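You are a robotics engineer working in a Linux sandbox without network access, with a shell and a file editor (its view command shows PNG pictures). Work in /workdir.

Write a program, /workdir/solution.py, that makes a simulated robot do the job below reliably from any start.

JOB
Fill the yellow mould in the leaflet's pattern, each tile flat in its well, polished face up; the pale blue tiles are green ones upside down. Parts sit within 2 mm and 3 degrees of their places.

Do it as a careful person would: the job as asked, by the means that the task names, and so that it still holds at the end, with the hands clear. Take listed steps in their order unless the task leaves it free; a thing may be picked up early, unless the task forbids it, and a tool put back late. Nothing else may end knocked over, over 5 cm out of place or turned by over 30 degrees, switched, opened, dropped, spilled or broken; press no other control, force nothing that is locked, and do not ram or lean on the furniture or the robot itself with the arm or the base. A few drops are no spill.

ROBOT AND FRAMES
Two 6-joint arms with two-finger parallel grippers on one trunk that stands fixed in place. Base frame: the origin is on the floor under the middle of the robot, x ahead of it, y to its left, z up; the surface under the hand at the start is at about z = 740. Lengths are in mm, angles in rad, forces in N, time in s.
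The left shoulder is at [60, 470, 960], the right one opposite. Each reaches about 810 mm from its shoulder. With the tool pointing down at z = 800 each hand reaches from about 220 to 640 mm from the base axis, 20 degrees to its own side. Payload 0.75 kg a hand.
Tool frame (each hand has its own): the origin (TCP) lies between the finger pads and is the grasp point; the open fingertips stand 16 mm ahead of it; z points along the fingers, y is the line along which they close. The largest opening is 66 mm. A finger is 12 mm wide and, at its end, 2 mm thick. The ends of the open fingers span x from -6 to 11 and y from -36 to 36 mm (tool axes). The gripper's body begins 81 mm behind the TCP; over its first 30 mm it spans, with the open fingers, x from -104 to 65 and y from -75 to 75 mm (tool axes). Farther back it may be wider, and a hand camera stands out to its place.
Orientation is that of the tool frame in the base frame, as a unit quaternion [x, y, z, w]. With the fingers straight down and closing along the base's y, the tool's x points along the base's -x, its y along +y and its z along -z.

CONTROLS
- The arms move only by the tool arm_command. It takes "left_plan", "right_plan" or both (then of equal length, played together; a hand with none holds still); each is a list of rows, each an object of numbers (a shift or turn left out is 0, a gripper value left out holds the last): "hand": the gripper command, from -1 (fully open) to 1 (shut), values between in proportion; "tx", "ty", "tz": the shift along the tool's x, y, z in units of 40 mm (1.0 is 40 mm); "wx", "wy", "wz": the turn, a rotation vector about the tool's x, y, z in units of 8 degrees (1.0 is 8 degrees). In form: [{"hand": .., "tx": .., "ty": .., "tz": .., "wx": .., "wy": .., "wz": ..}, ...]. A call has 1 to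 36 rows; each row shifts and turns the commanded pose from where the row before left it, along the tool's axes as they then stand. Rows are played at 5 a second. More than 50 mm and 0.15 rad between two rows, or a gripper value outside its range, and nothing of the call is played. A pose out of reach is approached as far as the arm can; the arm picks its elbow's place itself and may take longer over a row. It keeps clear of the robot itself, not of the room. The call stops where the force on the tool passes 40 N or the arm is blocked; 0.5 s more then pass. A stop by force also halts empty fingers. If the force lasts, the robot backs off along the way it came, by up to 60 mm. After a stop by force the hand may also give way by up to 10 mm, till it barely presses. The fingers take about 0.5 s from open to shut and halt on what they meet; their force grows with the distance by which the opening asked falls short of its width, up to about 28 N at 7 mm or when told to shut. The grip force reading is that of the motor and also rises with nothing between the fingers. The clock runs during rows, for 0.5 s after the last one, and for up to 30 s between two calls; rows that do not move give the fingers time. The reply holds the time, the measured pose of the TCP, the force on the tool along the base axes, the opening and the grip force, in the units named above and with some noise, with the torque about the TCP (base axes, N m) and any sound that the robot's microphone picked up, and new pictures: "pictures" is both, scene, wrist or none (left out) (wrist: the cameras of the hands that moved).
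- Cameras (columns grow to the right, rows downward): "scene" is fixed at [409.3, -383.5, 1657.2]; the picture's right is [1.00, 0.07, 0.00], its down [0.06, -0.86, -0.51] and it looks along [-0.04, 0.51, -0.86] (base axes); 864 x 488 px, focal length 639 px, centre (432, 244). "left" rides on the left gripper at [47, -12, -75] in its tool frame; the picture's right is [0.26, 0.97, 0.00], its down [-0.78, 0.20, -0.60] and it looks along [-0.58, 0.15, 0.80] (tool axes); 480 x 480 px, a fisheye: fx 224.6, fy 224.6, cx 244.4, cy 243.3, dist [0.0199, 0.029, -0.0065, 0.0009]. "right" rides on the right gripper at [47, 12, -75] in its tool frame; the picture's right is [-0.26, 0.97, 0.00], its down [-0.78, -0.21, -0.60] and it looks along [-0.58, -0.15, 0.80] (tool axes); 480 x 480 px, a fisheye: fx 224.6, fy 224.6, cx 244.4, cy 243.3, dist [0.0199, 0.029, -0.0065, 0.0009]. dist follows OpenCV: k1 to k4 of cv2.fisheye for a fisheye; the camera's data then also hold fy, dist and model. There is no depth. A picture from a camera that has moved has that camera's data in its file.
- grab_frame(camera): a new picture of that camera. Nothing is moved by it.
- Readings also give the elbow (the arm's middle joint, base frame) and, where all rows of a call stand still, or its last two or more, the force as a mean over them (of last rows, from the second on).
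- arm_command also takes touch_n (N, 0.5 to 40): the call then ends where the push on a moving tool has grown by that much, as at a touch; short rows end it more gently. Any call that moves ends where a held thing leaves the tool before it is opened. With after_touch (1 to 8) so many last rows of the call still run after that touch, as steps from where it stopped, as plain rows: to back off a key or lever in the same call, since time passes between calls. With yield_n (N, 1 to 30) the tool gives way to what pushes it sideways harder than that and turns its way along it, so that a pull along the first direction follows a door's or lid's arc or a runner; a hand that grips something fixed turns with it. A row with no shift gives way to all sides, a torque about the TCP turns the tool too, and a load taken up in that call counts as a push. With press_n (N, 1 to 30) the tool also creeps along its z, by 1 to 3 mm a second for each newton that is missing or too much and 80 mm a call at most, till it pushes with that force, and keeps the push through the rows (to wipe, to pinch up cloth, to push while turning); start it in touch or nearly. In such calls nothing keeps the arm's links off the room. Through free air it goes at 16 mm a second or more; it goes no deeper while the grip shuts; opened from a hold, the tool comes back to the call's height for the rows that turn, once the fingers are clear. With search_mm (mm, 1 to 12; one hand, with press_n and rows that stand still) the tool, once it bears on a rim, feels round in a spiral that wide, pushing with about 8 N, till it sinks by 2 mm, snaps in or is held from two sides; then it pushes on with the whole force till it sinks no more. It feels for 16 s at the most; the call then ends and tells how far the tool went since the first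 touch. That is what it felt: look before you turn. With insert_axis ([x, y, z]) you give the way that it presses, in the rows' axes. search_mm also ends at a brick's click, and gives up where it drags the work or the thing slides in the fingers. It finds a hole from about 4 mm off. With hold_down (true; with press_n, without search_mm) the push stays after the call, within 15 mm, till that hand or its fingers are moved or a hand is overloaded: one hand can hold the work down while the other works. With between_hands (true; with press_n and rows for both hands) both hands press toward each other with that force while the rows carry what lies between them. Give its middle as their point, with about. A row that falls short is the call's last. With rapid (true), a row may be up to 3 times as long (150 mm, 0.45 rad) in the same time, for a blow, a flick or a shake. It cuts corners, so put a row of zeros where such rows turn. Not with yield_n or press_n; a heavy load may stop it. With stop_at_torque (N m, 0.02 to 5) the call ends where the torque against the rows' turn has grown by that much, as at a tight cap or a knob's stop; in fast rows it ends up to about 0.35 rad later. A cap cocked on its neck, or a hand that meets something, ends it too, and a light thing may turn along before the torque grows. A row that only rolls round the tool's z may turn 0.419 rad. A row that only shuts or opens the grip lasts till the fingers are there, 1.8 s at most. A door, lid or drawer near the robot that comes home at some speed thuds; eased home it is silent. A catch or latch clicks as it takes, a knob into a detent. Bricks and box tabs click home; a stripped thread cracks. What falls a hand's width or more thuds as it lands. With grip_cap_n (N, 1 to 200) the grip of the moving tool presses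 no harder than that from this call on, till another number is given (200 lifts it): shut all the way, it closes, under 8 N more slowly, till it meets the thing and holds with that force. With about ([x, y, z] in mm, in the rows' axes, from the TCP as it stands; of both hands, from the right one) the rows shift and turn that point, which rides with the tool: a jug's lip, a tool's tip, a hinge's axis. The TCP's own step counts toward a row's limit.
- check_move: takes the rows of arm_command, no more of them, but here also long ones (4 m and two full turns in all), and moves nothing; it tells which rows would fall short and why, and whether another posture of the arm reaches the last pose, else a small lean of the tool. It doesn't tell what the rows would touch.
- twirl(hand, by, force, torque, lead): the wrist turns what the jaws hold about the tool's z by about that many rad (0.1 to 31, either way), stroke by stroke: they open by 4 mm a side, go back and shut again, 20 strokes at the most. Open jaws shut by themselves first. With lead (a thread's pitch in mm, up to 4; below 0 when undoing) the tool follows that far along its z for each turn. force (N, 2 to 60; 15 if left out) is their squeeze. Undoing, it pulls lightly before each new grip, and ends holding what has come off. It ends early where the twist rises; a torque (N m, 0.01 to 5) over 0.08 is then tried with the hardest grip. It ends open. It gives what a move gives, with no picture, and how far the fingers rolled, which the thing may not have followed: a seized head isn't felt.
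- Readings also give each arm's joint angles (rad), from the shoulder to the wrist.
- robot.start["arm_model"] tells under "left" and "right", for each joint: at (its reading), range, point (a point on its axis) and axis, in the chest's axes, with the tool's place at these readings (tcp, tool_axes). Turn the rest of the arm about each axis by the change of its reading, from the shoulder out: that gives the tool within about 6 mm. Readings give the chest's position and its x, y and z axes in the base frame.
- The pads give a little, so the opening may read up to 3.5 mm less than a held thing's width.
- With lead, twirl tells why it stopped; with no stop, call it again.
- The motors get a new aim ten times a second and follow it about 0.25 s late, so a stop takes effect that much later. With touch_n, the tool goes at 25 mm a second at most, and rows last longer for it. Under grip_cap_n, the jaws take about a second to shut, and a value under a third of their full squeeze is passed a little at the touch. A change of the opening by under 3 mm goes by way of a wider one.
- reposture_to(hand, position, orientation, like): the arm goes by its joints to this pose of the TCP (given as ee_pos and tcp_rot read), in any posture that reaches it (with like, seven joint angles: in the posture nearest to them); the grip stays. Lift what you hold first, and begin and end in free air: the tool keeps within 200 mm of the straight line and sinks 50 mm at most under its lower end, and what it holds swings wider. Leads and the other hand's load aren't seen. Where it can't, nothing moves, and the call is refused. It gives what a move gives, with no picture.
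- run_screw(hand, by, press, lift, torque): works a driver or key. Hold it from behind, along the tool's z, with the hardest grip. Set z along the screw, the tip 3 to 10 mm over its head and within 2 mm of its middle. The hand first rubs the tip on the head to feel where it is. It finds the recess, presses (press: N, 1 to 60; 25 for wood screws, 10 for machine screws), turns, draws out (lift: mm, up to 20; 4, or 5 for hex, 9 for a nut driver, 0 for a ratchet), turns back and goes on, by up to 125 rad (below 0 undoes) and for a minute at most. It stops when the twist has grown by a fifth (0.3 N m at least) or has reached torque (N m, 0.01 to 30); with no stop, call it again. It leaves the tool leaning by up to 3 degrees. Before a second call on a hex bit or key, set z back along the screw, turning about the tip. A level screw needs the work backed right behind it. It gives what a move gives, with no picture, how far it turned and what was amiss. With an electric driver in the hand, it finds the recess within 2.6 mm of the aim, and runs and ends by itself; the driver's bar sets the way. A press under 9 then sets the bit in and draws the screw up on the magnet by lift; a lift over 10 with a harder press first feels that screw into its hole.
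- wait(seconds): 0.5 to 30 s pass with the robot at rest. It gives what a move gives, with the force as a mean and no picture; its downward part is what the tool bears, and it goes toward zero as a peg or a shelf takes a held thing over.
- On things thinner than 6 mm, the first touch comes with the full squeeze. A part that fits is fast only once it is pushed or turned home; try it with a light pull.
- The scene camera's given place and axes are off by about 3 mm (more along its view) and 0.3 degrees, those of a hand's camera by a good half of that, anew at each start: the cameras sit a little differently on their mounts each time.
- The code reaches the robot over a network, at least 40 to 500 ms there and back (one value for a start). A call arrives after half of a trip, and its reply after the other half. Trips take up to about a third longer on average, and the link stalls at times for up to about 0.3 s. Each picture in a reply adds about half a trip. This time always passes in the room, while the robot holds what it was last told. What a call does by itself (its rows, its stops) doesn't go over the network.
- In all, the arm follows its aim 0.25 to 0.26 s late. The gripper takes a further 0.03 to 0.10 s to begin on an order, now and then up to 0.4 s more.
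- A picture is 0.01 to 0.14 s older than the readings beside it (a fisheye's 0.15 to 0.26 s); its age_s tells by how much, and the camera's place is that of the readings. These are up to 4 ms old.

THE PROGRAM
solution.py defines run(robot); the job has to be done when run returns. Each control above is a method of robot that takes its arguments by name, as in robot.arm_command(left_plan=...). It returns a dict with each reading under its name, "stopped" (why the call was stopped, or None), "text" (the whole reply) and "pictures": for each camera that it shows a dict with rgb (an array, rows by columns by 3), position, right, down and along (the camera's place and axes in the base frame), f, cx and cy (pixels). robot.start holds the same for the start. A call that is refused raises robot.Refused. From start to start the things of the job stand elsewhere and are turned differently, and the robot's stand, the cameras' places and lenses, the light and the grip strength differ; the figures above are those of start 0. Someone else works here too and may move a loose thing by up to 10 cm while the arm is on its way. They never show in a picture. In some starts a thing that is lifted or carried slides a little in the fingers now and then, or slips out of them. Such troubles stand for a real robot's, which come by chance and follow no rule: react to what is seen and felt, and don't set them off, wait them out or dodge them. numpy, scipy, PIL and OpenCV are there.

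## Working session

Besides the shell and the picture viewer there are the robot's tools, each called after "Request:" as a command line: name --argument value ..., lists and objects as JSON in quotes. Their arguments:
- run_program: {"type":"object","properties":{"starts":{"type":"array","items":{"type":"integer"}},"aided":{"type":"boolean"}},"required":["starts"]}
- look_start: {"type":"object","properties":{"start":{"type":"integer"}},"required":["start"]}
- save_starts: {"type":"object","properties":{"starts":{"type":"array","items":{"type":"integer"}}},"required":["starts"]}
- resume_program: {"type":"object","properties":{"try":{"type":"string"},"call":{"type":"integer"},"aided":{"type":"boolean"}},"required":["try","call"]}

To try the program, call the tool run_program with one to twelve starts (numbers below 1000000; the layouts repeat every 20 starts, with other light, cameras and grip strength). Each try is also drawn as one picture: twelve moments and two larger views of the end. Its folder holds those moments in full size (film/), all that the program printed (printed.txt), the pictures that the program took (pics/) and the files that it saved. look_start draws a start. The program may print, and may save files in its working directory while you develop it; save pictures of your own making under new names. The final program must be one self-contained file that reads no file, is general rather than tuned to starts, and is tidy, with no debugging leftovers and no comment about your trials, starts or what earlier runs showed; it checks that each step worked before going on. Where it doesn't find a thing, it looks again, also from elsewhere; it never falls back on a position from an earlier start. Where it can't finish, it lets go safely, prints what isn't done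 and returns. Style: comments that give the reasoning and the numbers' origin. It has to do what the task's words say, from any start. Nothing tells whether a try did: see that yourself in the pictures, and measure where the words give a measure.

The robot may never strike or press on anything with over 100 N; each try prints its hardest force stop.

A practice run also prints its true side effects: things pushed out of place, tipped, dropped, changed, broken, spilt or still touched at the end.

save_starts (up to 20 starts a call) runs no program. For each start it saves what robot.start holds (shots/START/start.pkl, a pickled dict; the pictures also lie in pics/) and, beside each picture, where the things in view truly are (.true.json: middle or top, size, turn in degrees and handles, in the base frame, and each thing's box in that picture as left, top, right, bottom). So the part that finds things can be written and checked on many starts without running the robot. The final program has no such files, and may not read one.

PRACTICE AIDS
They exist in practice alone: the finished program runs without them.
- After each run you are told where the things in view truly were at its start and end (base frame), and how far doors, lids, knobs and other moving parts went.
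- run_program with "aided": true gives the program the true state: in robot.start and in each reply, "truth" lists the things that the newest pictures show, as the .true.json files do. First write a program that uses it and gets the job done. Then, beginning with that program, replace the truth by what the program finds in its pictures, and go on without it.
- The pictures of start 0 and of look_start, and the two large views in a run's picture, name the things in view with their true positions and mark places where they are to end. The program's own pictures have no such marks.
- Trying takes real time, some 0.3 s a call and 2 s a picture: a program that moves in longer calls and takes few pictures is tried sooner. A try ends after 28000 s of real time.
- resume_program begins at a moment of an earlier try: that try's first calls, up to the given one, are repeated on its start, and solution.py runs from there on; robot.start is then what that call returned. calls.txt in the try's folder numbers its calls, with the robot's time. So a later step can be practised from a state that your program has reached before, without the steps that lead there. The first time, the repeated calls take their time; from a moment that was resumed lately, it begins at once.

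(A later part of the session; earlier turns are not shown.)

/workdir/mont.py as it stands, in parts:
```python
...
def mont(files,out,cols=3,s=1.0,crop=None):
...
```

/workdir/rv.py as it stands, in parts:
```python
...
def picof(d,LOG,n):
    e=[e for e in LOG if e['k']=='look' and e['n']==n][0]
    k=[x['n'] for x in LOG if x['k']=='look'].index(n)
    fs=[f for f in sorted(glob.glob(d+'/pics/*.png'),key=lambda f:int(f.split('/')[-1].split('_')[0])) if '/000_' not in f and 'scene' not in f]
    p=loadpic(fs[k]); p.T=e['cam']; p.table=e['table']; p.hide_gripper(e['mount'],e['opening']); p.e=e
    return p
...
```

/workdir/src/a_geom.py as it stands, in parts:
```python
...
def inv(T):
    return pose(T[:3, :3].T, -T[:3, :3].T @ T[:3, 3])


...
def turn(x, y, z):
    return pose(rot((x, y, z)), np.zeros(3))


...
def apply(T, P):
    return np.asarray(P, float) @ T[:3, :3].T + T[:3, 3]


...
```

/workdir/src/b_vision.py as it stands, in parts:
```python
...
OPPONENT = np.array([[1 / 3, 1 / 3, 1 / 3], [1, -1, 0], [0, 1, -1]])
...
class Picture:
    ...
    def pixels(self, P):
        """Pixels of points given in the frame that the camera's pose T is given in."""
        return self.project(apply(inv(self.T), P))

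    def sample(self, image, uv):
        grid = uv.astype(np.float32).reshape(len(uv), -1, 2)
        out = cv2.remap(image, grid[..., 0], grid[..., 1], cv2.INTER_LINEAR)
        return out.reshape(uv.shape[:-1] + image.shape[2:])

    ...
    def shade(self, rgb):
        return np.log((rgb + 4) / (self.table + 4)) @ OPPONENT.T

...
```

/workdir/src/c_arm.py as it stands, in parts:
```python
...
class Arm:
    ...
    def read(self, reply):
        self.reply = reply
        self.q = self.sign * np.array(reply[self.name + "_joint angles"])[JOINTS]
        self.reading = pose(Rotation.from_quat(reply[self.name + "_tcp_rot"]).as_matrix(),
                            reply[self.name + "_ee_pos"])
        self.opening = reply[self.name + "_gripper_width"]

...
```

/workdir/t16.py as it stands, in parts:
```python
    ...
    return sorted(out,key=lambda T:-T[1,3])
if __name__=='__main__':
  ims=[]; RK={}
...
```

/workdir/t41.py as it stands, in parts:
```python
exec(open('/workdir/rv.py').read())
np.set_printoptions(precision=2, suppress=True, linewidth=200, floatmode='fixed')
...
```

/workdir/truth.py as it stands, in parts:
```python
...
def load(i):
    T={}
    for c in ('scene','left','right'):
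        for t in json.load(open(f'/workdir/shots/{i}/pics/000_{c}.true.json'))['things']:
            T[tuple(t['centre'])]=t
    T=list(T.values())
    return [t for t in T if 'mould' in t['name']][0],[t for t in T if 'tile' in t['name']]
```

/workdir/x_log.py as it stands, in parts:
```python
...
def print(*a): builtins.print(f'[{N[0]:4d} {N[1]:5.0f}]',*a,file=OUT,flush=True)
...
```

View /workdir/v/a.png

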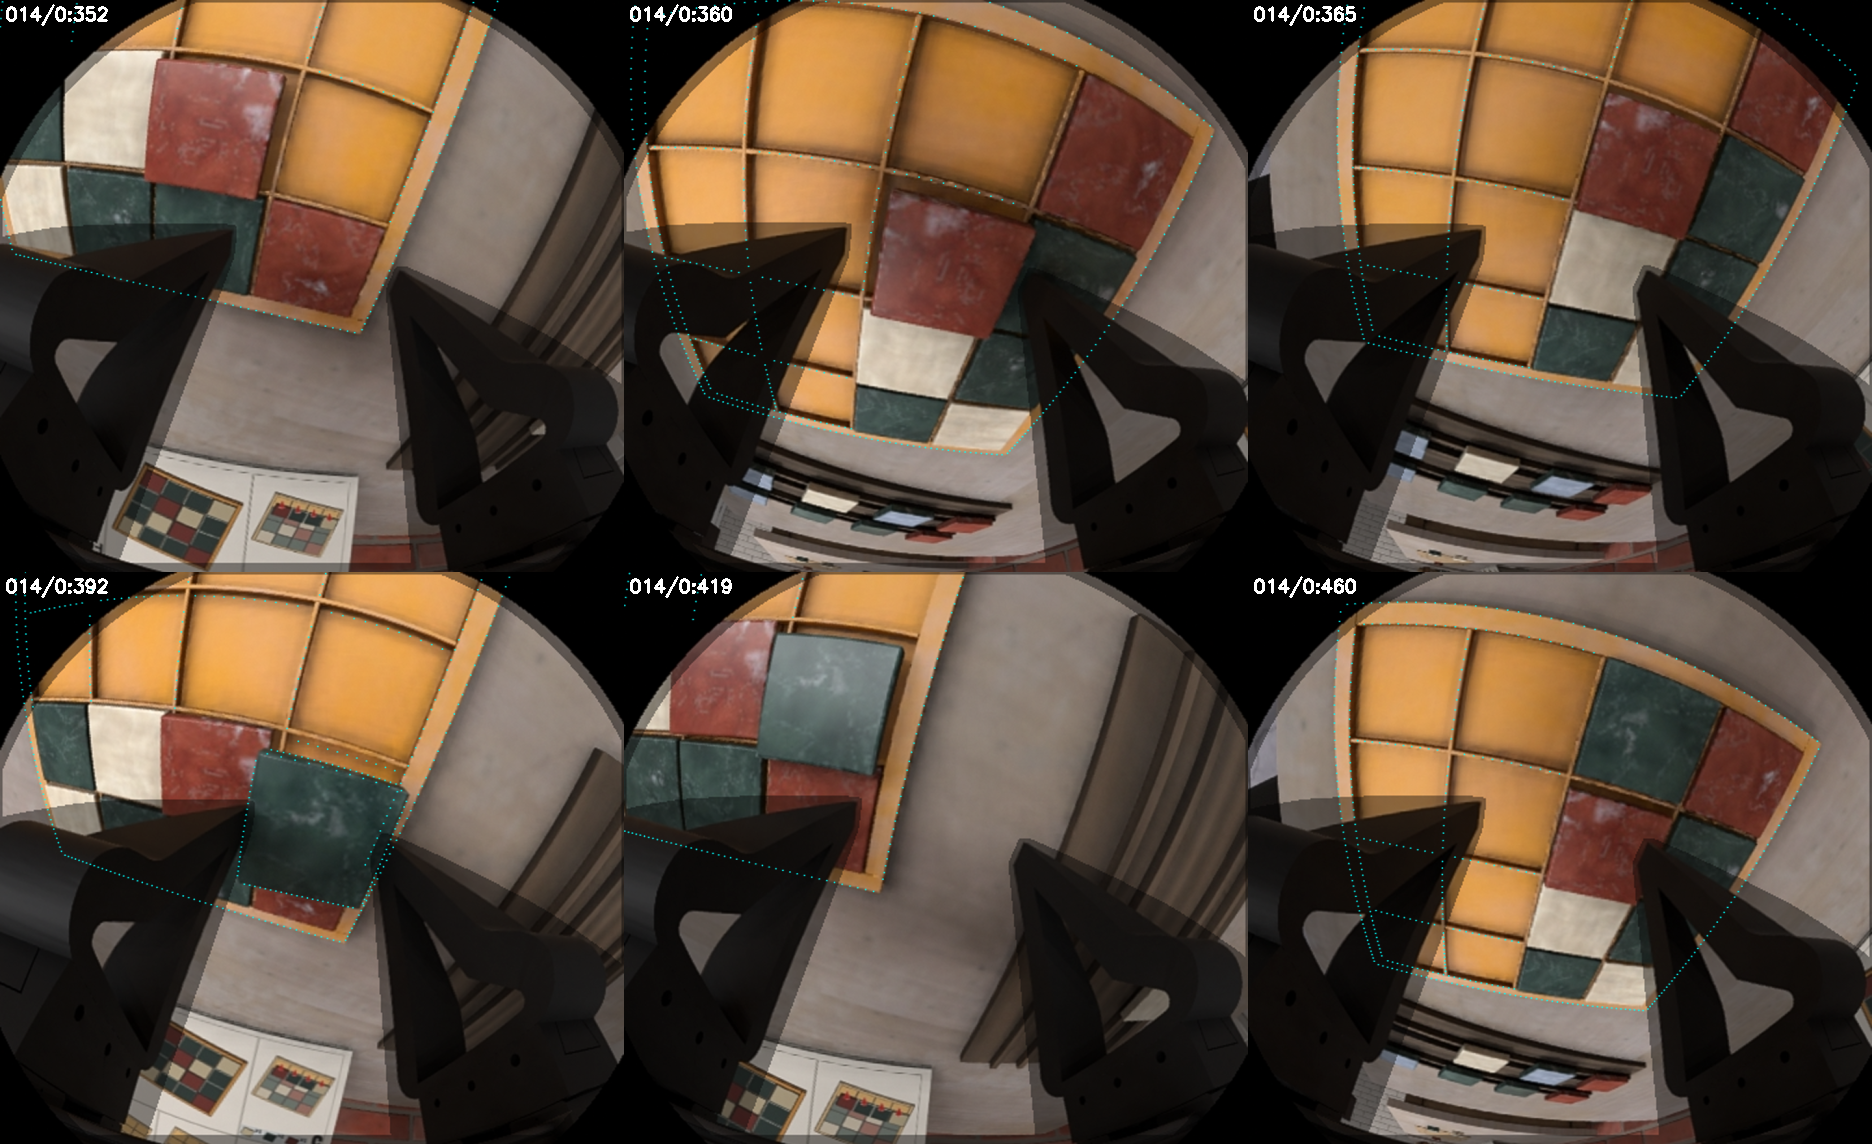

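```bash
cd /workdir; cat > t42.py <<'E'
exec(open('/workdir/rv.py').read())
np.set_printoptions(precision=1, suppress=True, linewidth=200, floatmode='fixed')
data=[]
for d in sorted(glob.glob('/workdir/runs/014*')):
    L=pickle.load(open(d+'/log.pkl','rb'))
    for e in [e for e in L if e['k']=='misfit']:
        n=e['n']; p=picof(d,L,n)
        m=[x for x in L if x['k']=='match' and x['n']==n and x['colour']=='mould'][-1]
        p.T=e['mould']@inv(m['after'])@m['cam']
        data.append((d.split('start')[-1],n,e,p,m['filled']))
pickle.dump([(a,n,e,dict(rgb=p.rgb.astype(np.uint8),T=p.T,table=p.table,usable=p.usable.astype(np.uint8),focal=p.focal,centre=p.centre,dist=p.dist),f) for a,n,e,p,f in data],open('seats.pkl','wb'))
print(len(data))
E
python3 t42.py
cat > t43.py <<'E'
exec(open('/workdir/rv.py').read())
np.set_printoptions(precision=1, suppress=True, linewidth=200, floatmode='fixed')
def mk(d):
    p=Picture.__new__(Picture); p.__dict__.update(d); p.rgb=d['rgb'].astype(np.float32); p.usable=d['usable'].astype(np.float32); p.smooth=cv2.GaussianBlur(p.rgb,(0,0),0.7); return p
D=[(a,n,e,mk(d),f) for a,n,e,d,f in pickle.load(open('seats.pkl','rb'))]
def rect(p,T,k=3):
    g=np.arange(-33,33,1/k)+0.5/k
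    x,y=np.broadcast_arrays(-g[:,None],-g)
    uv=p.pixels(apply(T,np.stack([x,y,0*x+3.7],-1)))
    im=p.sample(p.rgb,uv)*(0.5+0.5*p.sample(p.usable,uv)[...,None])
    return np.clip(255*(im/255)**0.7,0,255).astype(np.uint8)[...,::-1].copy()
if __name__=='__main__':
    ims=[]
    for i,(a,n,e,p,f) in enumerate(D):
        im=rect(p,e['T'])
        for s in (27,171):
            for t in (0,99,190):
                cv2.line(im,(s,t),(s,t+8),(255,255,0)); cv2.line(im,(t,s),(t+8,s),(255,255,0))
        off=e['off']; cv2.putText(im,f"{i} {a}:{n}",(45,90),0,0.45,(255,255,0),1); cv2.putText(im,'None' if off is None else f"{off[0]:.1f} {off[1]:.1f}",(45,110),0,0.45,(255,255,0),1)
        ims.append(im)
    mont(ims[:60],'v/a.png',10,1); mont(ims[60:],'v/b.png',10,1)
E
python3 t43.py
```

```text
119
```

View /workdir/v/a.png

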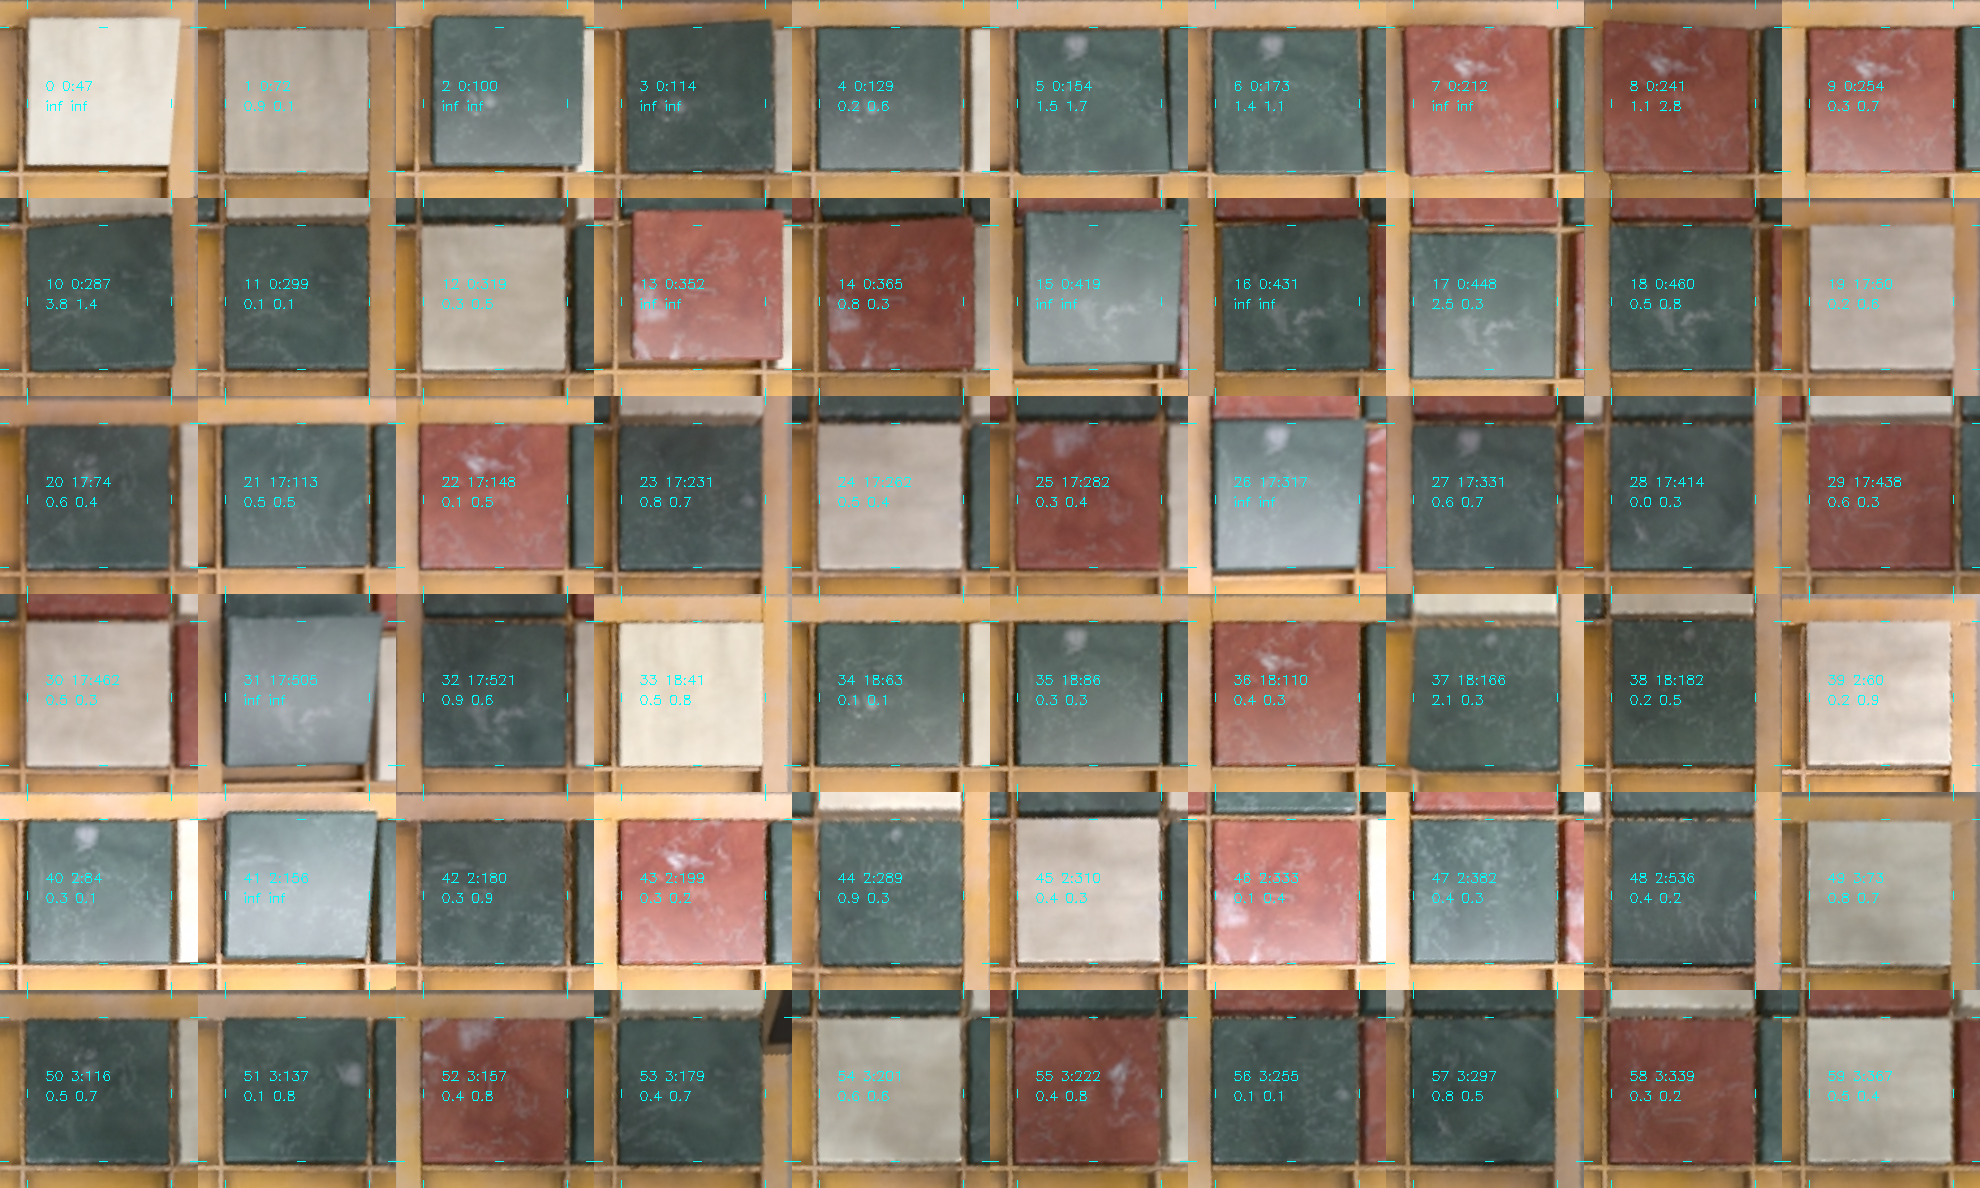

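View /workdir/v/b.png

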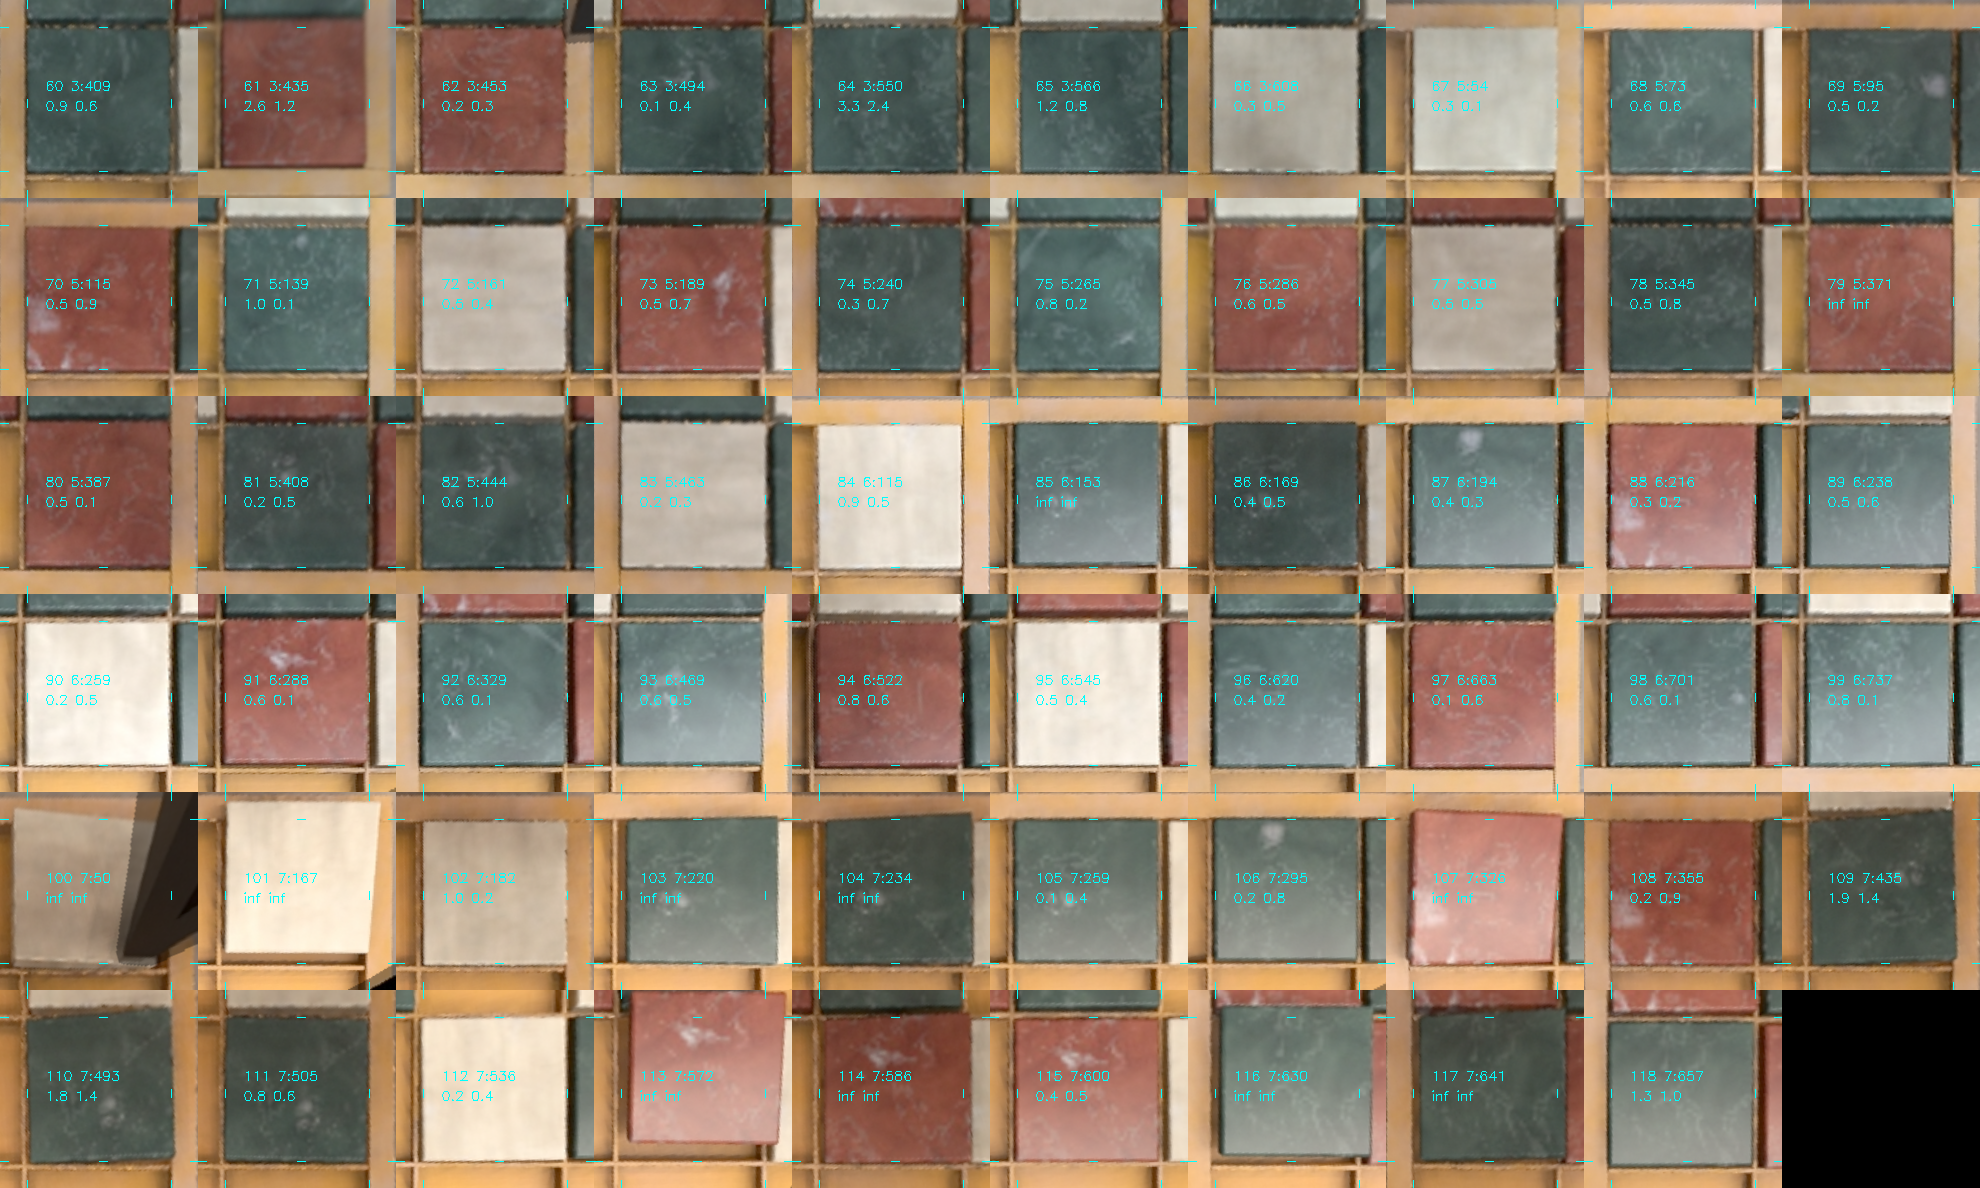

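```bash
cd /workdir; cat > t44.py <<'E'
__name__='x'
exec(open('/workdir/t43.py').read())
def face_edges(pic,T,th=0.09):
    across,along=np.arange(16,31,0.25),np.linspace(6,19,14)
    edges=np.full((4,2),np.nan)
    for side,half in itertools.product(range(4),(0,1)):
        P=np.stack(np.broadcast_arrays(across,(2*half-1)*along[:,None],3.8),axis=-1)
        uv=pic.pixels(apply(T@turn(0,0,side*np.pi/2),P))
        if pic.sample(pic.usable,uv)[:,:44].min()<0.99: continue
        profile=np.median(pic.shade(pic.sample(pic.rgb,uv)),axis=0)
        slope=np.linalg.norm(gaussian_filter1d(profile,1.5,axis=0,order=1)*(4,8,8),axis=1)
        peaks=(slope[1:-1]>np.maximum(slope[:-2],th))&(slope[1:-1]>=slope[2:])
        edges[side,half]=across[1:-1][peaks][0]-24 if peaks.any() else 7
    return edges
for i,(a,n,e,p,f) in enumerate(D):
    E=face_edges(p,e['T']); eye=apply(inv(e['T']),p.T[:3,3])
    print(i,e['colour'][0],' '.join(f"{x:4.1f},{y:4.1f}" for x,y in E),eye.round().astype(int),'***' if np.nanmax(abs(E))>1.5 else '')
E
python3 t44.py
```

```text
0 c  3.2, 3.2 -0.2, 0.2 -1.8,-1.5  0.2, 2.2 [ -5  39 117] ***
1 c -1.0,-0.8  0.0, 0.0  0.8, 0.8 -0.2,-0.2 [-36   6 119] 
2 g  3.5, 3.5 -3.2,-3.2 -1.5,-1.5  5.0, 5.2 [ -5  38 121] ***
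3 g  1.5,-0.2 -1.5,-2.0 -1.8,-2.0  3.2, 3.2 [-35   4 120] ***
4 g  0.2,-0.5  0.2, 0.2  0.2,-0.5 -0.8,-1.0 [ -3  35 117] 
5 g -1.0,-1.2 -0.2,-0.8  1.2, 1.0  2.2, 1.2 [ -4  36 125] ***
6 g -1.2,-1.2 -3.8, 0.0 -0.2, 1.2  1.5,-0.8 [ -7  36 121] ***
7 r  0.5, 0.8  2.0, 1.0 -3.2, 0.0 -2.2,-2.8 [ -7  40 123] ***
8 r -0.2,-7.5  2.8,-2.5 -5.0,-1.5 -3.2,-2.5 [-36   5 121] ***
9 r  0.0,-0.8 -0.5,-0.5 -0.2,-0.2  0.8, 0.8 [ -5  37 117] 
10 g  3.0,-0.2 -0.2,-1.0  0.5,-2.5  1.0, 0.5 [-38   0 119] ***
11 g -0.5,-0.2 -0.2, 0.0 -2.0,-2.0 -0.5,-0.8 [-34   5 123] ***
12 c  0.0, 0.0  0.5, 0.2  0.5, 0.5 -0.2,-0.2 [-52  18 117] 
13 r -4.5, 5.2 -6.5,-7.5 -1.2,-3.8  1.8, 0.5 [ -6  37 118] ***
14 r  2.2, 0.8 -4.5,-6.2 -6.2,-2.5 -2.0,-2.2 [-37   4 121] ***
15 g  4.8, 4.5 -2.8,-2.5 -1.0,-1.5  5.5, 6.2 [  0  40 119] ***
16 g  1.5,-0.8 -2.2,-2.8  0.5,-2.0  3.5, 3.2 [-35   4 120] ***
17 g -3.2,-3.2  0.5, 0.5  3.2, 3.2 -0.5,-0.2 [ -7  36 120] ***
18 g -0.8,-0.8  0.2, 0.5 -1.5,-1.5 -1.0,-1.0 [-35   4 120] 
19 c  0.0, 0.0 -0.2,-0.5  0.2, 0.2  0.2, 0.5 [-48  13 116] 
20 g -1.2,-1.0  0.0, 0.0 -1.2,-1.5 -1.0,-0.8 [-49  16 114] 
21 g -0.5,-0.8  0.2, 0.2  0.0,-1.8  0.5,-1.2 [-19  49 110] ***
22 r -0.2,-0.2  0.2, 0.5 -4.2,-1.2 -7.5, 0.5 [-19  39 112] ***
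23 g -1.2,-1.0  0.5, 0.2 -1.2,-1.2 -1.0,-1.2 [-50  37  99] 
24 c  0.0, 0.0  0.5, 0.5  0.8, 0.8  0.8, 0.2 [-50  19 113] 
25 r  0.5,-7.5 -3.8,-0.2 -5.2,-1.2 -0.5,-0.8 [-47  21 116] ***
26 g  1.0, 0.8  0.2, 0.2  1.2, 0.8  0.8, 1.8 [-18  49 117] ***
27 g -1.2,-1.0 -3.8, 0.2 -1.2,-1.2 -0.8,-1.0 [-35   3 118] ***
28 g -0.2, 0.0  0.0,-7.5  1.0,-1.5 -0.8,-1.0 [-55  19 113] ***
29 r -0.8,-4.2 -6.5, 0.0 -1.5,-1.5 -0.8,-0.8 [-58 -31 132] ***
30 c  0.2, 0.0  0.2, 0.2  0.5, 0.5  0.8, 0.8 [-46  18 113] 
31 g  1.2, 0.8  0.0, 0.0  0.5,-0.2  0.8, 3.5 [-17  50 115] ***
32 g -1.2,-1.2  0.0, 0.0 -1.2,-1.2 -0.8,-0.8 [-37   5 117] 
33 c -0.8,-0.8  0.8, 0.5  0.2, 0.2 -0.8,-0.8 [-19  53 118] 
34 g -1.0,-0.5  0.5, 0.5  0.0, 0.8  0.2,-1.0 [-22  54 121] 
35 g -1.0,-1.0  0.2, 0.2  0.5,-0.5  0.5, 0.8 [-13  51 123] 
36 r -0.2,-0.2  0.0, 0.0 -4.5,-0.2 -2.0,-1.0 [-22  52 119] ***
37 g -2.2,-2.5 -0.5, 0.5  2.0, 0.0  0.5, 0.5 [-53 -40 118] ***
38 g  0.0,-0.2 -0.8,-0.8 -2.0,-2.2  0.0, 0.2 [-36   2 124] ***
39 c -0.2,-0.2  0.8, 0.5  0.0, 0.0 -0.8,-1.0 [-46  35 102] 
40 g -0.2,-0.8  0.0, 0.2  0.0,-0.2  0.2, 0.5 [-17  51 119] 
41 g  2.5, 2.5 -0.2, 0.2 -1.0,-1.2  0.5, 2.0 [-10  47 124] ***
42 g -1.2,-1.2  0.5, 0.2 -1.2,-1.0 -1.0,-1.0 [-35   6 125] 
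43 r -0.2,-0.2  0.0, 0.0 -4.5,-0.2  0.5, 0.5 [-18  51 121] ***
44 g -1.2,-1.2 -0.5,-0.5 -1.2,-1.5 -0.5,-0.5 [-66  -3 132] 
45 c  0.5, 0.2  0.2, 0.0  0.0,-0.2  0.0,-0.5 [-50  18 117] 
46 r -1.2,-1.2 -2.0,-3.5 -0.2,-0.2 -4.2,-0.8 [-16  48 120] ***
47 g -0.5,-0.2 -6.5, 0.0 -0.2,-0.2  0.5, 0.5 [-19  48 118] ***
48 g -1.0,-1.0 -0.5,-0.5 -1.5, 0.5 -0.2,-0.5 [-55  13 120] 
49 c -0.8,-0.8  0.5, 0.5  0.8, 1.0 -0.5,-0.5 [-49  39 107] 
50 g -0.8,-1.2  0.2, 0.0 -1.0,-1.0 -0.8,-1.0 [-51  20 119] 
51 g -0.5,-0.5  0.2, 0.0 -1.5,-1.5 -0.8,-0.8 [-51  19 117] 
52 r -0.8,-3.8 -3.5, 0.0 -5.5,-1.2 -0.5,-0.2 [-50  19 117] ***
53 g -0.8,-1.0  0.5, 0.5 -5.0,-1.0 -1.2, nan [-59  43 119] ***
54 c  0.0,-0.2  0.2, 0.2 -1.0, 0.8 -0.8,-0.8 [-54  18 118] 
55 r  0.0,-5.5 -4.0, 0.5 -6.8,-1.0 -0.5,-0.8 [-48  45 101] ***
56 g  0.2, 0.2  0.5, 1.2 -1.0, 0.8  0.2, 0.0 [-48  37 103] 
57 g -0.5, 0.0  0.2, 0.2 -1.0,-5.2 -0.8,-1.0 [-50  36 108] ***
58 r -0.5,-4.5 -7.0, 0.2 -1.0,-0.8  0.2, 0.0 [-43  43 104] ***
59 c  0.0,-0.2  0.5, 0.5 -1.0, 0.5  0.5, 0.2 [-52  39 109] 
60 g -1.0,-0.8 -0.2,-0.2 -1.5,-1.2 -0.5,-0.5 [-54  20 118] 
61 r  3.5, 3.0  1.5,-2.8 -3.5,-2.0 -1.0,-1.5 [-58  41  81] ***
62 r  0.5, 1.0  0.2, 0.0 -1.2,-1.5 -0.5, nan [-36  37 121] 
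63 g  0.0,-1.0 -0.2,-0.2 -1.2,-2.5 -0.5,-0.5 [-49  20 116] ***
64 g -0.2,-0.2  2.0, 2.0 -1.8,-1.5 -2.0,-2.2 [-53  22 123] ***
65 g -1.5,-1.2 -1.2,-1.2 -1.5,-1.2 -5.8, 0.2 [-35   5 120] ***
66 c -0.2, 0.2  0.8, 0.8  0.2, 0.5  0.0,-0.2 [-47  42 106] 
67 c -0.2,-0.2  0.0, 0.0  0.0, 0.2  0.0, 0.0 [-46  31 110] 
68 g -1.0,-1.0  0.0, 0.2 -1.2,-1.2 -1.0,-1.0 [-53  18 120] 
69 g -1.0,-1.0 -0.2,-0.2 -1.2,-1.0 -0.2,-0.5 [-48  16 116] 
70 r -0.8,-0.8 -2.0,-7.0 -3.8,-1.2 -5.8,-0.5 [-51  15 116] ***
71 g -1.2,-1.2  0.0, 0.0 -1.2,-1.2 -0.8,-0.8 [-54  11 124] 
72 c  0.0, 0.0  0.5, 0.2  0.5, 0.8 -0.2,-0.2 [-53  19 114] 
73 r -1.2,-5.5 -4.2, 0.2 -6.8,-1.2 -0.5,-0.5 [-45  43  98] ***
74 g  0.2, 0.2  0.0, 0.0 -1.5,-1.5 -0.8,-0.8 [-49  20 113] 
75 g -1.0,-1.2  0.2, 0.2 -1.5,-1.5 -0.5, 0.0 [-51   9 126] 
76 r -0.8,-0.8  0.5,-0.5 -1.5,-1.5 -7.2,-0.2 [-56   7 121] ***
77 c  0.2, 0.0  0.5, 0.2  0.5, 0.5 -0.2,-0.2 [-51  19 114] 
78 g -7.0, 0.2  0.0, 0.0 -1.2,-1.5 -0.5,-0.5 [-49  18 113] ***
79 r -1.0, 0.8  0.2, 0.2 -1.2,-3.0  0.2,-0.8 [-55  -2 118] ***
80 r  1.2, 1.2  1.0, 0.2 -2.2,-3.8  0.0,-1.0 [-40  10 116] ***
81 g  0.0, 0.0  0.0, 0.0 -1.2,-1.2 -0.5, 1.0 [-51  17 111] 
82 g -0.2,-0.5  0.2, 0.0 -1.8,-2.0 -0.5,-0.8 [-50  23 111] ***
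83 c  0.5, 0.5 -0.2, 0.0  0.0, 0.2  0.8, 0.8 [-51  22 115] 
84 c -0.8,-0.8  0.5, 0.2  0.8, 0.5 -0.5,-0.5 [-46   2 120] 
85 g  0.2, 0.2  0.5, 0.5 -0.5,-0.5  0.2, 0.2 [-16  54 121] 
86 g  0.0, 0.2  0.2, 0.0 -2.0,-2.0 -0.8,-0.5 [-33  13 113] ***
87 g  0.0,-0.2  0.2, 0.5  0.0,-0.5  0.5, 0.5 [-16  52 122] 
88 r  0.0,-1.0 -2.2,-3.5  0.0,-0.2 -2.8, 0.5 [-18  53 121] ***
89 g -0.5,-0.5  0.5, 0.5  0.0,-0.2 -1.5,-1.0 [-17  56 119] 
90 c -0.5,-0.8  0.5, 0.5  0.0, 0.0  0.2, 0.5 [-19  54 124] 
91 r  0.8, 1.0  0.2, 0.2 -5.8,-0.8 -2.0, 0.2 [-37  53 113] ***
92 g -0.8,-0.8  0.5, 0.2  0.0, 0.0  0.2, 0.2 [-31  51 113] 
93 g -0.5,-0.5  0.5, 0.5 -0.2,-0.2 -0.8,-1.0 [-16  53 122] 
94 r -0.8,-1.0  0.5, 0.5 -7.0,-1.8 -0.2,-2.0 [-42  50  95] ***
95 c  1.0, 0.8  0.5, 0.5  0.2, 0.0  0.2, 0.2 [-30  51 116] 
96 g -1.0,-1.0  0.5, 0.2  0.5, 0.5  0.0, 0.2 [-23  52 121] 
97 r -1.2, 0.0  0.2, 0.5 -1.2, 0.5 -0.8,-4.0 [-41  48 111] ***
98 g -0.8,-0.5  0.8, 0.8  0.0, 0.0  0.2,-1.2 [-31  52 119] 
99 g -0.5,-0.8  0.8, 0.8  0.8, 0.8 -1.5, 0.0 [-18  55 123] 
100 c  nan, 2.0  5.0, 5.2 -0.5, nan  nan, nan [-63  31 104] ***
101 c  5.8, 5.8  0.0, 0.0 -3.2,-3.2  0.5, 2.5 [-21  31  99] ***
102 c -1.0,-1.0  0.0, 0.0  0.8, 0.8  0.0, 0.0 [-36  21 105] 
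103 g  0.2,-0.5 -2.0,-2.0  0.2,-0.2  4.2, 4.2 [ -7  41 119] ***
104 g  1.0, 0.0 -1.8,-2.2  0.2,-1.8  3.5, 3.5 [-39   4 120] ***
105 g -0.5, 0.2  0.5, 0.5 -0.5,-0.5 -1.5,-1.2 [ -4  43 122] 
106 g  0.2, 0.5  0.2, 0.0 -0.8,-1.0 -1.0,-0.8 [  0  36 122] 
107 r  1.0, 1.8 -0.2,-0.5  0.2,-0.2 -1.5, 1.2 [ -8  40 125] ***
108 r -0.5,-0.5 -1.5,-6.8 -4.5,-1.2 -6.2,-2.2 [-38   4 123] ***
109 g  1.8,-0.5 -0.2,-1.0  0.2,-2.5  1.0, 0.2 [-37   3 124] ***
110 g  1.8,-0.2 -0.5,-1.0  0.2,-2.5  0.8, 0.2 [-42   2 129] ***
111 g -1.0,-0.5 -0.5, 0.2 -2.0,-1.5 -0.8,-0.5 [-37   6 121] ***
112 c  0.2,-0.5  0.8, 0.5  0.0,-0.2  0.2, 0.2 [-14  53 120] 
113 r -6.5, 7.0 -3.5,-3.2 -6.8,-6.5  3.8, 6.0 [ -4  35 114] ***
114 r -5.8,-0.2 -1.8,-6.5 -7.5,-1.5 -4.8, 2.8 [-33   4 120] ***
115 r  0.0,-1.2  0.2, 0.2 -0.5,-0.8 -1.2,-1.2 [ -7  38 120] 
116 g  3.5, 3.8 -2.2,-2.0 -1.5,-2.2  4.2, 4.2 [ -8  38 122] ***
117 g  2.2, 1.2 -2.5,-2.8  0.0,-0.8  2.8, 2.8 [-38   3 126] ***
118 g -1.5,-2.0  0.5, 0.5  1.8, 1.5 -1.2,-0.8 [ -5  37 124] ***
```

```bash
cd /workdir; cat > t44.py <<'E'
__name__='x'
exec(open('/workdir/t43.py').read())
BAD=[0,2,3,7,8,10,13,14,15,16,26,31,37,41,100,101,103,104,107,109,110,113,114,116,117]; ODD=[5,6,17,61,64,118]
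def face_edges(pic,T,rel,cw,lo,hi,floor):
    across,along=np.arange(18,29.5,0.2),np.linspace(lo,hi,16)
    edges=np.full((4,2),np.nan); eye=apply(inv(T),pic.T[:3,3])
    for side,half in itertools.product(range(4),(0,1)):
        P=np.stack(np.broadcast_arrays(across,(2*half-1)*along[:,None],3.8),axis=-1)
        uv=pic.pixels(apply(T@turn(0,0,side*np.pi/2),P))
        if pic.sample(pic.usable,uv)[:,:44].min()<0.99: continue
        rgb=pic.sample(pic.rgb,uv); prof=np.median(rgb,axis=0); prof=prof/(prof[:10].mean()+15)@OPPONENT.T
        slope=np.linalg.norm(gaussian_filter1d(prof,2,axis=0,order=1)*(5,5*cw,5*cw),axis=1)
        peaks=(slope[1:-1]>np.maximum(slope[:-2],min(rel*slope.max(),floor)))&(slope[1:-1]>=slope[2:])
        edges[side,half]=across[1:-1][peaks][0]-24 if peaks.any() else 7
    facing=(eye[[0,1,0,1]]*(1,1,-1,-1)>26)
    return edges,facing
for rel,cw,lo,hi,floor in [(0.3,1,4,21,9),(0.4,1,4,21,9),(0.5,1,4,21,9),(0.4,0.5,4,21,9),(0.4,2,4,21,9),(0.4,1,10,21,9),(0.5,1,4,21,0.2),(0.5,1,4,21,0.3),(0.5,1,10,21,0.3),(0.5,0.5,10,21,0.2)]:
    v=[]
    for i,(a,n,e,p,f) in enumerate(D):
        E,fa=face_edges(p,e['T'],rel,cw,lo,hi,floor); v.append(np.nanmax(abs(E[~fa])))
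    v=np.array(v); good=[i for i in range(len(D)) if i not in BAD+ODD]
    print(rel,cw,lo,hi,floor,'good',[(i,round(float(v[i]),1)) for i in sorted(good,key=lambda i:-v[i])[:7]],'bad',[(i,round(float(v[i]),1)) for i in sorted(BAD,key=lambda i:v[i])[:6]],v[ODD])
E
python3 t44.py
```

```text
0.3 1 4 21 9 good [(25, 4.6), (52, 4.4), (70, 4.4), (32, 3.2), (111, 3.2), (78, 3.0), (60, 2.8)] bad [(37, 1.6), (100, 1.8), (107, 1.8), (26, 2.0), (41, 2.4), (8, 2.8)] [2.0 1.4 2.4 2.4 3.0 2.4]
0.4 1 4 21 9 good [(52, 4.4), (20, 3.6), (111, 3.4), (32, 3.2), (44, 3.2), (11, 3.0), (50, 3.0)] bad [(37, 1.6), (100, 1.8), (107, 1.8), (26, 2.0), (41, 2.4), (8, 2.8)] [2.0 1.4 2.4 2.4 3.0 2.4]
0.5 1 4 21 9 good [(20, 3.6), (111, 3.4), (32, 3.2), (44, 3.2), (11, 3.0), (50, 3.0), (58, 3.0)] bad [(100, 1.8), (107, 1.8), (26, 2.0), (37, 2.4), (8, 2.8), (41, 2.8)] [2.0 1.4 2.4 2.4 3.0 1.4]
0.4 0.5 4 21 9 good [(52, 4.4), (20, 3.6), (111, 3.4), (32, 3.2), (44, 3.2), (11, 3.0), (50, 3.0)] bad [(26, 1.4), (107, 1.6), (37, 1.6), (100, 1.8), (41, 2.4), (8, 2.8)] [2.0 1.4 2.4 2.2 3.0 1.4]
0.4 2 4 21 9 good [(25, 4.6), (52, 4.6), (70, 4.4), (38, 2.4), (82, 2.4), (99, 1.6), (78, 1.4)] bad [(26, 1.8), (107, 1.8), (37, 1.8), (100, 2.0), (110, 2.2), (41, 2.6)] [2.0 1.4 3.6 2.4 3.0 1.4]
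0.4 1 10 21 9 good [(52, 3.4), (20, 3.4), (111, 3.4), (11, 3.2), (32, 3.2), (44, 3.2), (29, 3.0)] bad [(26, 1.6), (37, 1.6), (107, 2.0), (100, 2.2), (41, 2.4), (0, 3.0)] [2.2 1.4 2.4 2.4 3.0 2.4]
0.5 1 4 21 0.2 good [(55, 2.4), (82, 2.4), (25, 2.0), (52, 1.6), (85, 1.6), (89, 1.6), (93, 1.6)] bad [(37, 1.6), (100, 1.8), (107, 1.8), (26, 2.0), (41, 2.4), (8, 2.8)] [2.0 1.2 2.4 2.4 2.6 2.4]
0.5 1 4 21 0.3 good [(20, 3.4), (32, 3.2), (44, 3.2), (111, 3.2), (58, 3.0), (78, 3.0), (23, 2.8)] bad [(37, 1.6), (100, 1.8), (107, 1.8), (26, 2.0), (8, 2.8), (41, 2.8)] [2.0 1.4 2.4 2.4 3.0 1.4]
0.5 1 10 21 0.3 good [(20, 3.4), (111, 3.4), (32, 3.2), (44, 3.2), (29, 3.0), (58, 3.0), (78, 3.0)] bad [(26, 1.6), (37, 1.6), (100, 2.2), (107, 2.2), (41, 2.8), (0, 3.0)] [2.2 1.4 2.4 2.4 3.0 1.4]
0.5 0.5 10 21 0.2 good [(20, 3.4), (32, 3.2), (78, 3.0), (25, 2.8), (50, 2.8), (58, 2.8), (60, 2.8)] bad [(26, 1.4), (37, 1.6), (107, 1.8), (100, 2.2), (41, 2.4), (8, 2.6)] [2.2 1.4 3.6 2.4 3.0 2.6]
```

```bash
cd /workdir; cat > t44.py <<'E'
__name__='x'
exec(open('/workdir/t43.py').read())
BAD=[0,2,3,7,8,10,13,14,15,16,26,31,37,41,100,101,103,104,107,109,110,113,114,116,117]; ODD=[5,6,17,61,64,118]
def clear(pic,T,cw,lo,hi,a,b):
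    across,along=np.arange(18,29.5,0.2),np.linspace(lo,hi,16)
    edges=np.full((4,2),np.nan); eye=apply(inv(T),pic.T[:3,3])
    for side,half in itertools.product(range(4),(0,1)):
        P=np.stack(np.broadcast_arrays(across,(2*half-1)*along[:,None],3.8),axis=-1)
        uv=pic.pixels(apply(T@turn(0,0,side*np.pi/2),P))
        if pic.sample(pic.usable,uv)[:,:44].min()<0.99: continue
        rgb=pic.sample(pic.rgb,uv); prof=np.median(rgb,axis=0); prof=prof/(prof[:10].mean()+15)@OPPONENT.T
        slope=np.linalg.norm(gaussian_filter1d(prof,2,axis=0,order=1)*(5,5*cw,5*cw),axis=1)
        peaks=(slope[1:-1]>slope[:-2])&(slope[1:-1]>=slope[2:])&(across[1:-1]>24+a)&(across[1:-1]<24+b)
        edges[side,half]=(slope[1:-1]*peaks).max()
    facing=(eye[[0,1,0,1]]*(1,1,-1,-1)>26)
    return edges,facing
np.set_printoptions(precision=2)
for a in [(1,4,21,-1.7,1.5),(2,4,21,-1.7,1.5),(0.5,4,21,-1.7,1.5),(1,10,21,-1.7,1.5),(1,10,21,-1.7,1.3),(2,10,21,-1.7,1.3),(1,13,22,-1.7,1.3),(1,13,22,-1.5,1.1)]:
    v=[]
    for i,(_,n,e,p,f) in enumerate(D):
        E,fa=clear(p,e['T'],*a); v.append(np.nanmin(E[~fa]))
    v=np.array(v); good=[i for i in range(len(D)) if i not in BAD+ODD]
    print(a,'good',[(i,round(float(v[i]),2)) for i in sorted(good,key=lambda i:v[i])[:7]],'bad',[(i,round(float(v[i]),2)) for i in sorted(BAD,key=lambda i:-v[i])[:5]],v[ODD])
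E
python3 t44.py
```

```text
(1, 4, 21, -1.7, 1.5) good [(67, 0.14), (82, 0.14), (60, 0.15), (25, 0.18), (19, 0.18), (55, 0.19), (39, 0.19)] bad [(37, 0.34), (7, 0.15), (109, 0.04), (8, 0.02), (107, 0.02)] [0.02 0.48 0.01 0.00 0.01 0.39]
(2, 4, 21, -1.7, 1.5) good [(82, 0.2), (67, 0.22), (19, 0.23), (33, 0.23), (28, 0.23), (39, 0.25), (49, 0.26)] bad [(37, 0.24), (8, 0.04), (109, 0.04), (107, 0.03), (13, 0.03)] [0.04 0.52 0.01 0.00 0.02 0.40]
(0.5, 4, 21, -1.7, 1.5) good [(67, 0.1), (82, 0.12), (60, 0.12), (38, 0.13), (78, 0.13), (29, 0.13), (55, 0.13)] bad [(37, 0.24), (26, 0.2), (7, 0.13), (109, 0.09), (10, 0.07)] [0.02 0.47 0.01 0.00 0.02 0.39]
(1, 10, 21, -1.7, 1.5) good [(67, 0.13), (82, 0.13), (55, 0.16), (60, 0.18), (19, 0.19), (33, 0.19), (25, 0.19)] bad [(7, 0.19), (110, 0.05), (109, 0.04), (16, 0.03), (114, 0.03)] [0.03 0.51 0.01 0.00 0.00 0.39]
(1, 10, 21, -1.7, 1.3) good [(67, 0.13), (82, 0.13), (55, 0.16), (60, 0.18), (19, 0.19), (33, 0.19), (25, 0.19)] bad [(7, 0.19), (110, 0.05), (16, 0.03), (114, 0.03), (10, 0.03)] [0.03 0.03 0.01 0.00 0.00 0.39]
(2, 10, 21, -1.7, 1.3) good [(96, 0.0), (82, 0.21), (67, 0.22), (33, 0.22), (19, 0.24), (28, 0.24), (102, 0.25)] bad [(16, 0.06), (110, 0.05), (114, 0.04), (7, 0.03), (13, 0.03)] [0.00 0.00 0.01 0.00 0.01 0.01]
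(1, 13, 22, -1.7, 1.3) good [(82, 0.12), (67, 0.15), (19, 0.18), (33, 0.18), (60, 0.19), (39, 0.19), (25, 0.19)] bad [(7, 0.19), (110, 0.06), (114, 0.02), (8, 0.02), (100, 0.02)] [0.03 0.00 0.01 0.00 0.01 0.39]
(1, 13, 22, -1.5, 1.1) good [(82, 0.12), (67, 0.15), (19, 0.18), (33, 0.18), (60, 0.19), (39, 0.19), (25, 0.19)] bad [(7, 0.19), (114, 0.02), (8, 0.02), (100, 0.02), (104, 0.02)] [0.03 0.00 0.01 0.00 0.01 0.39]
```

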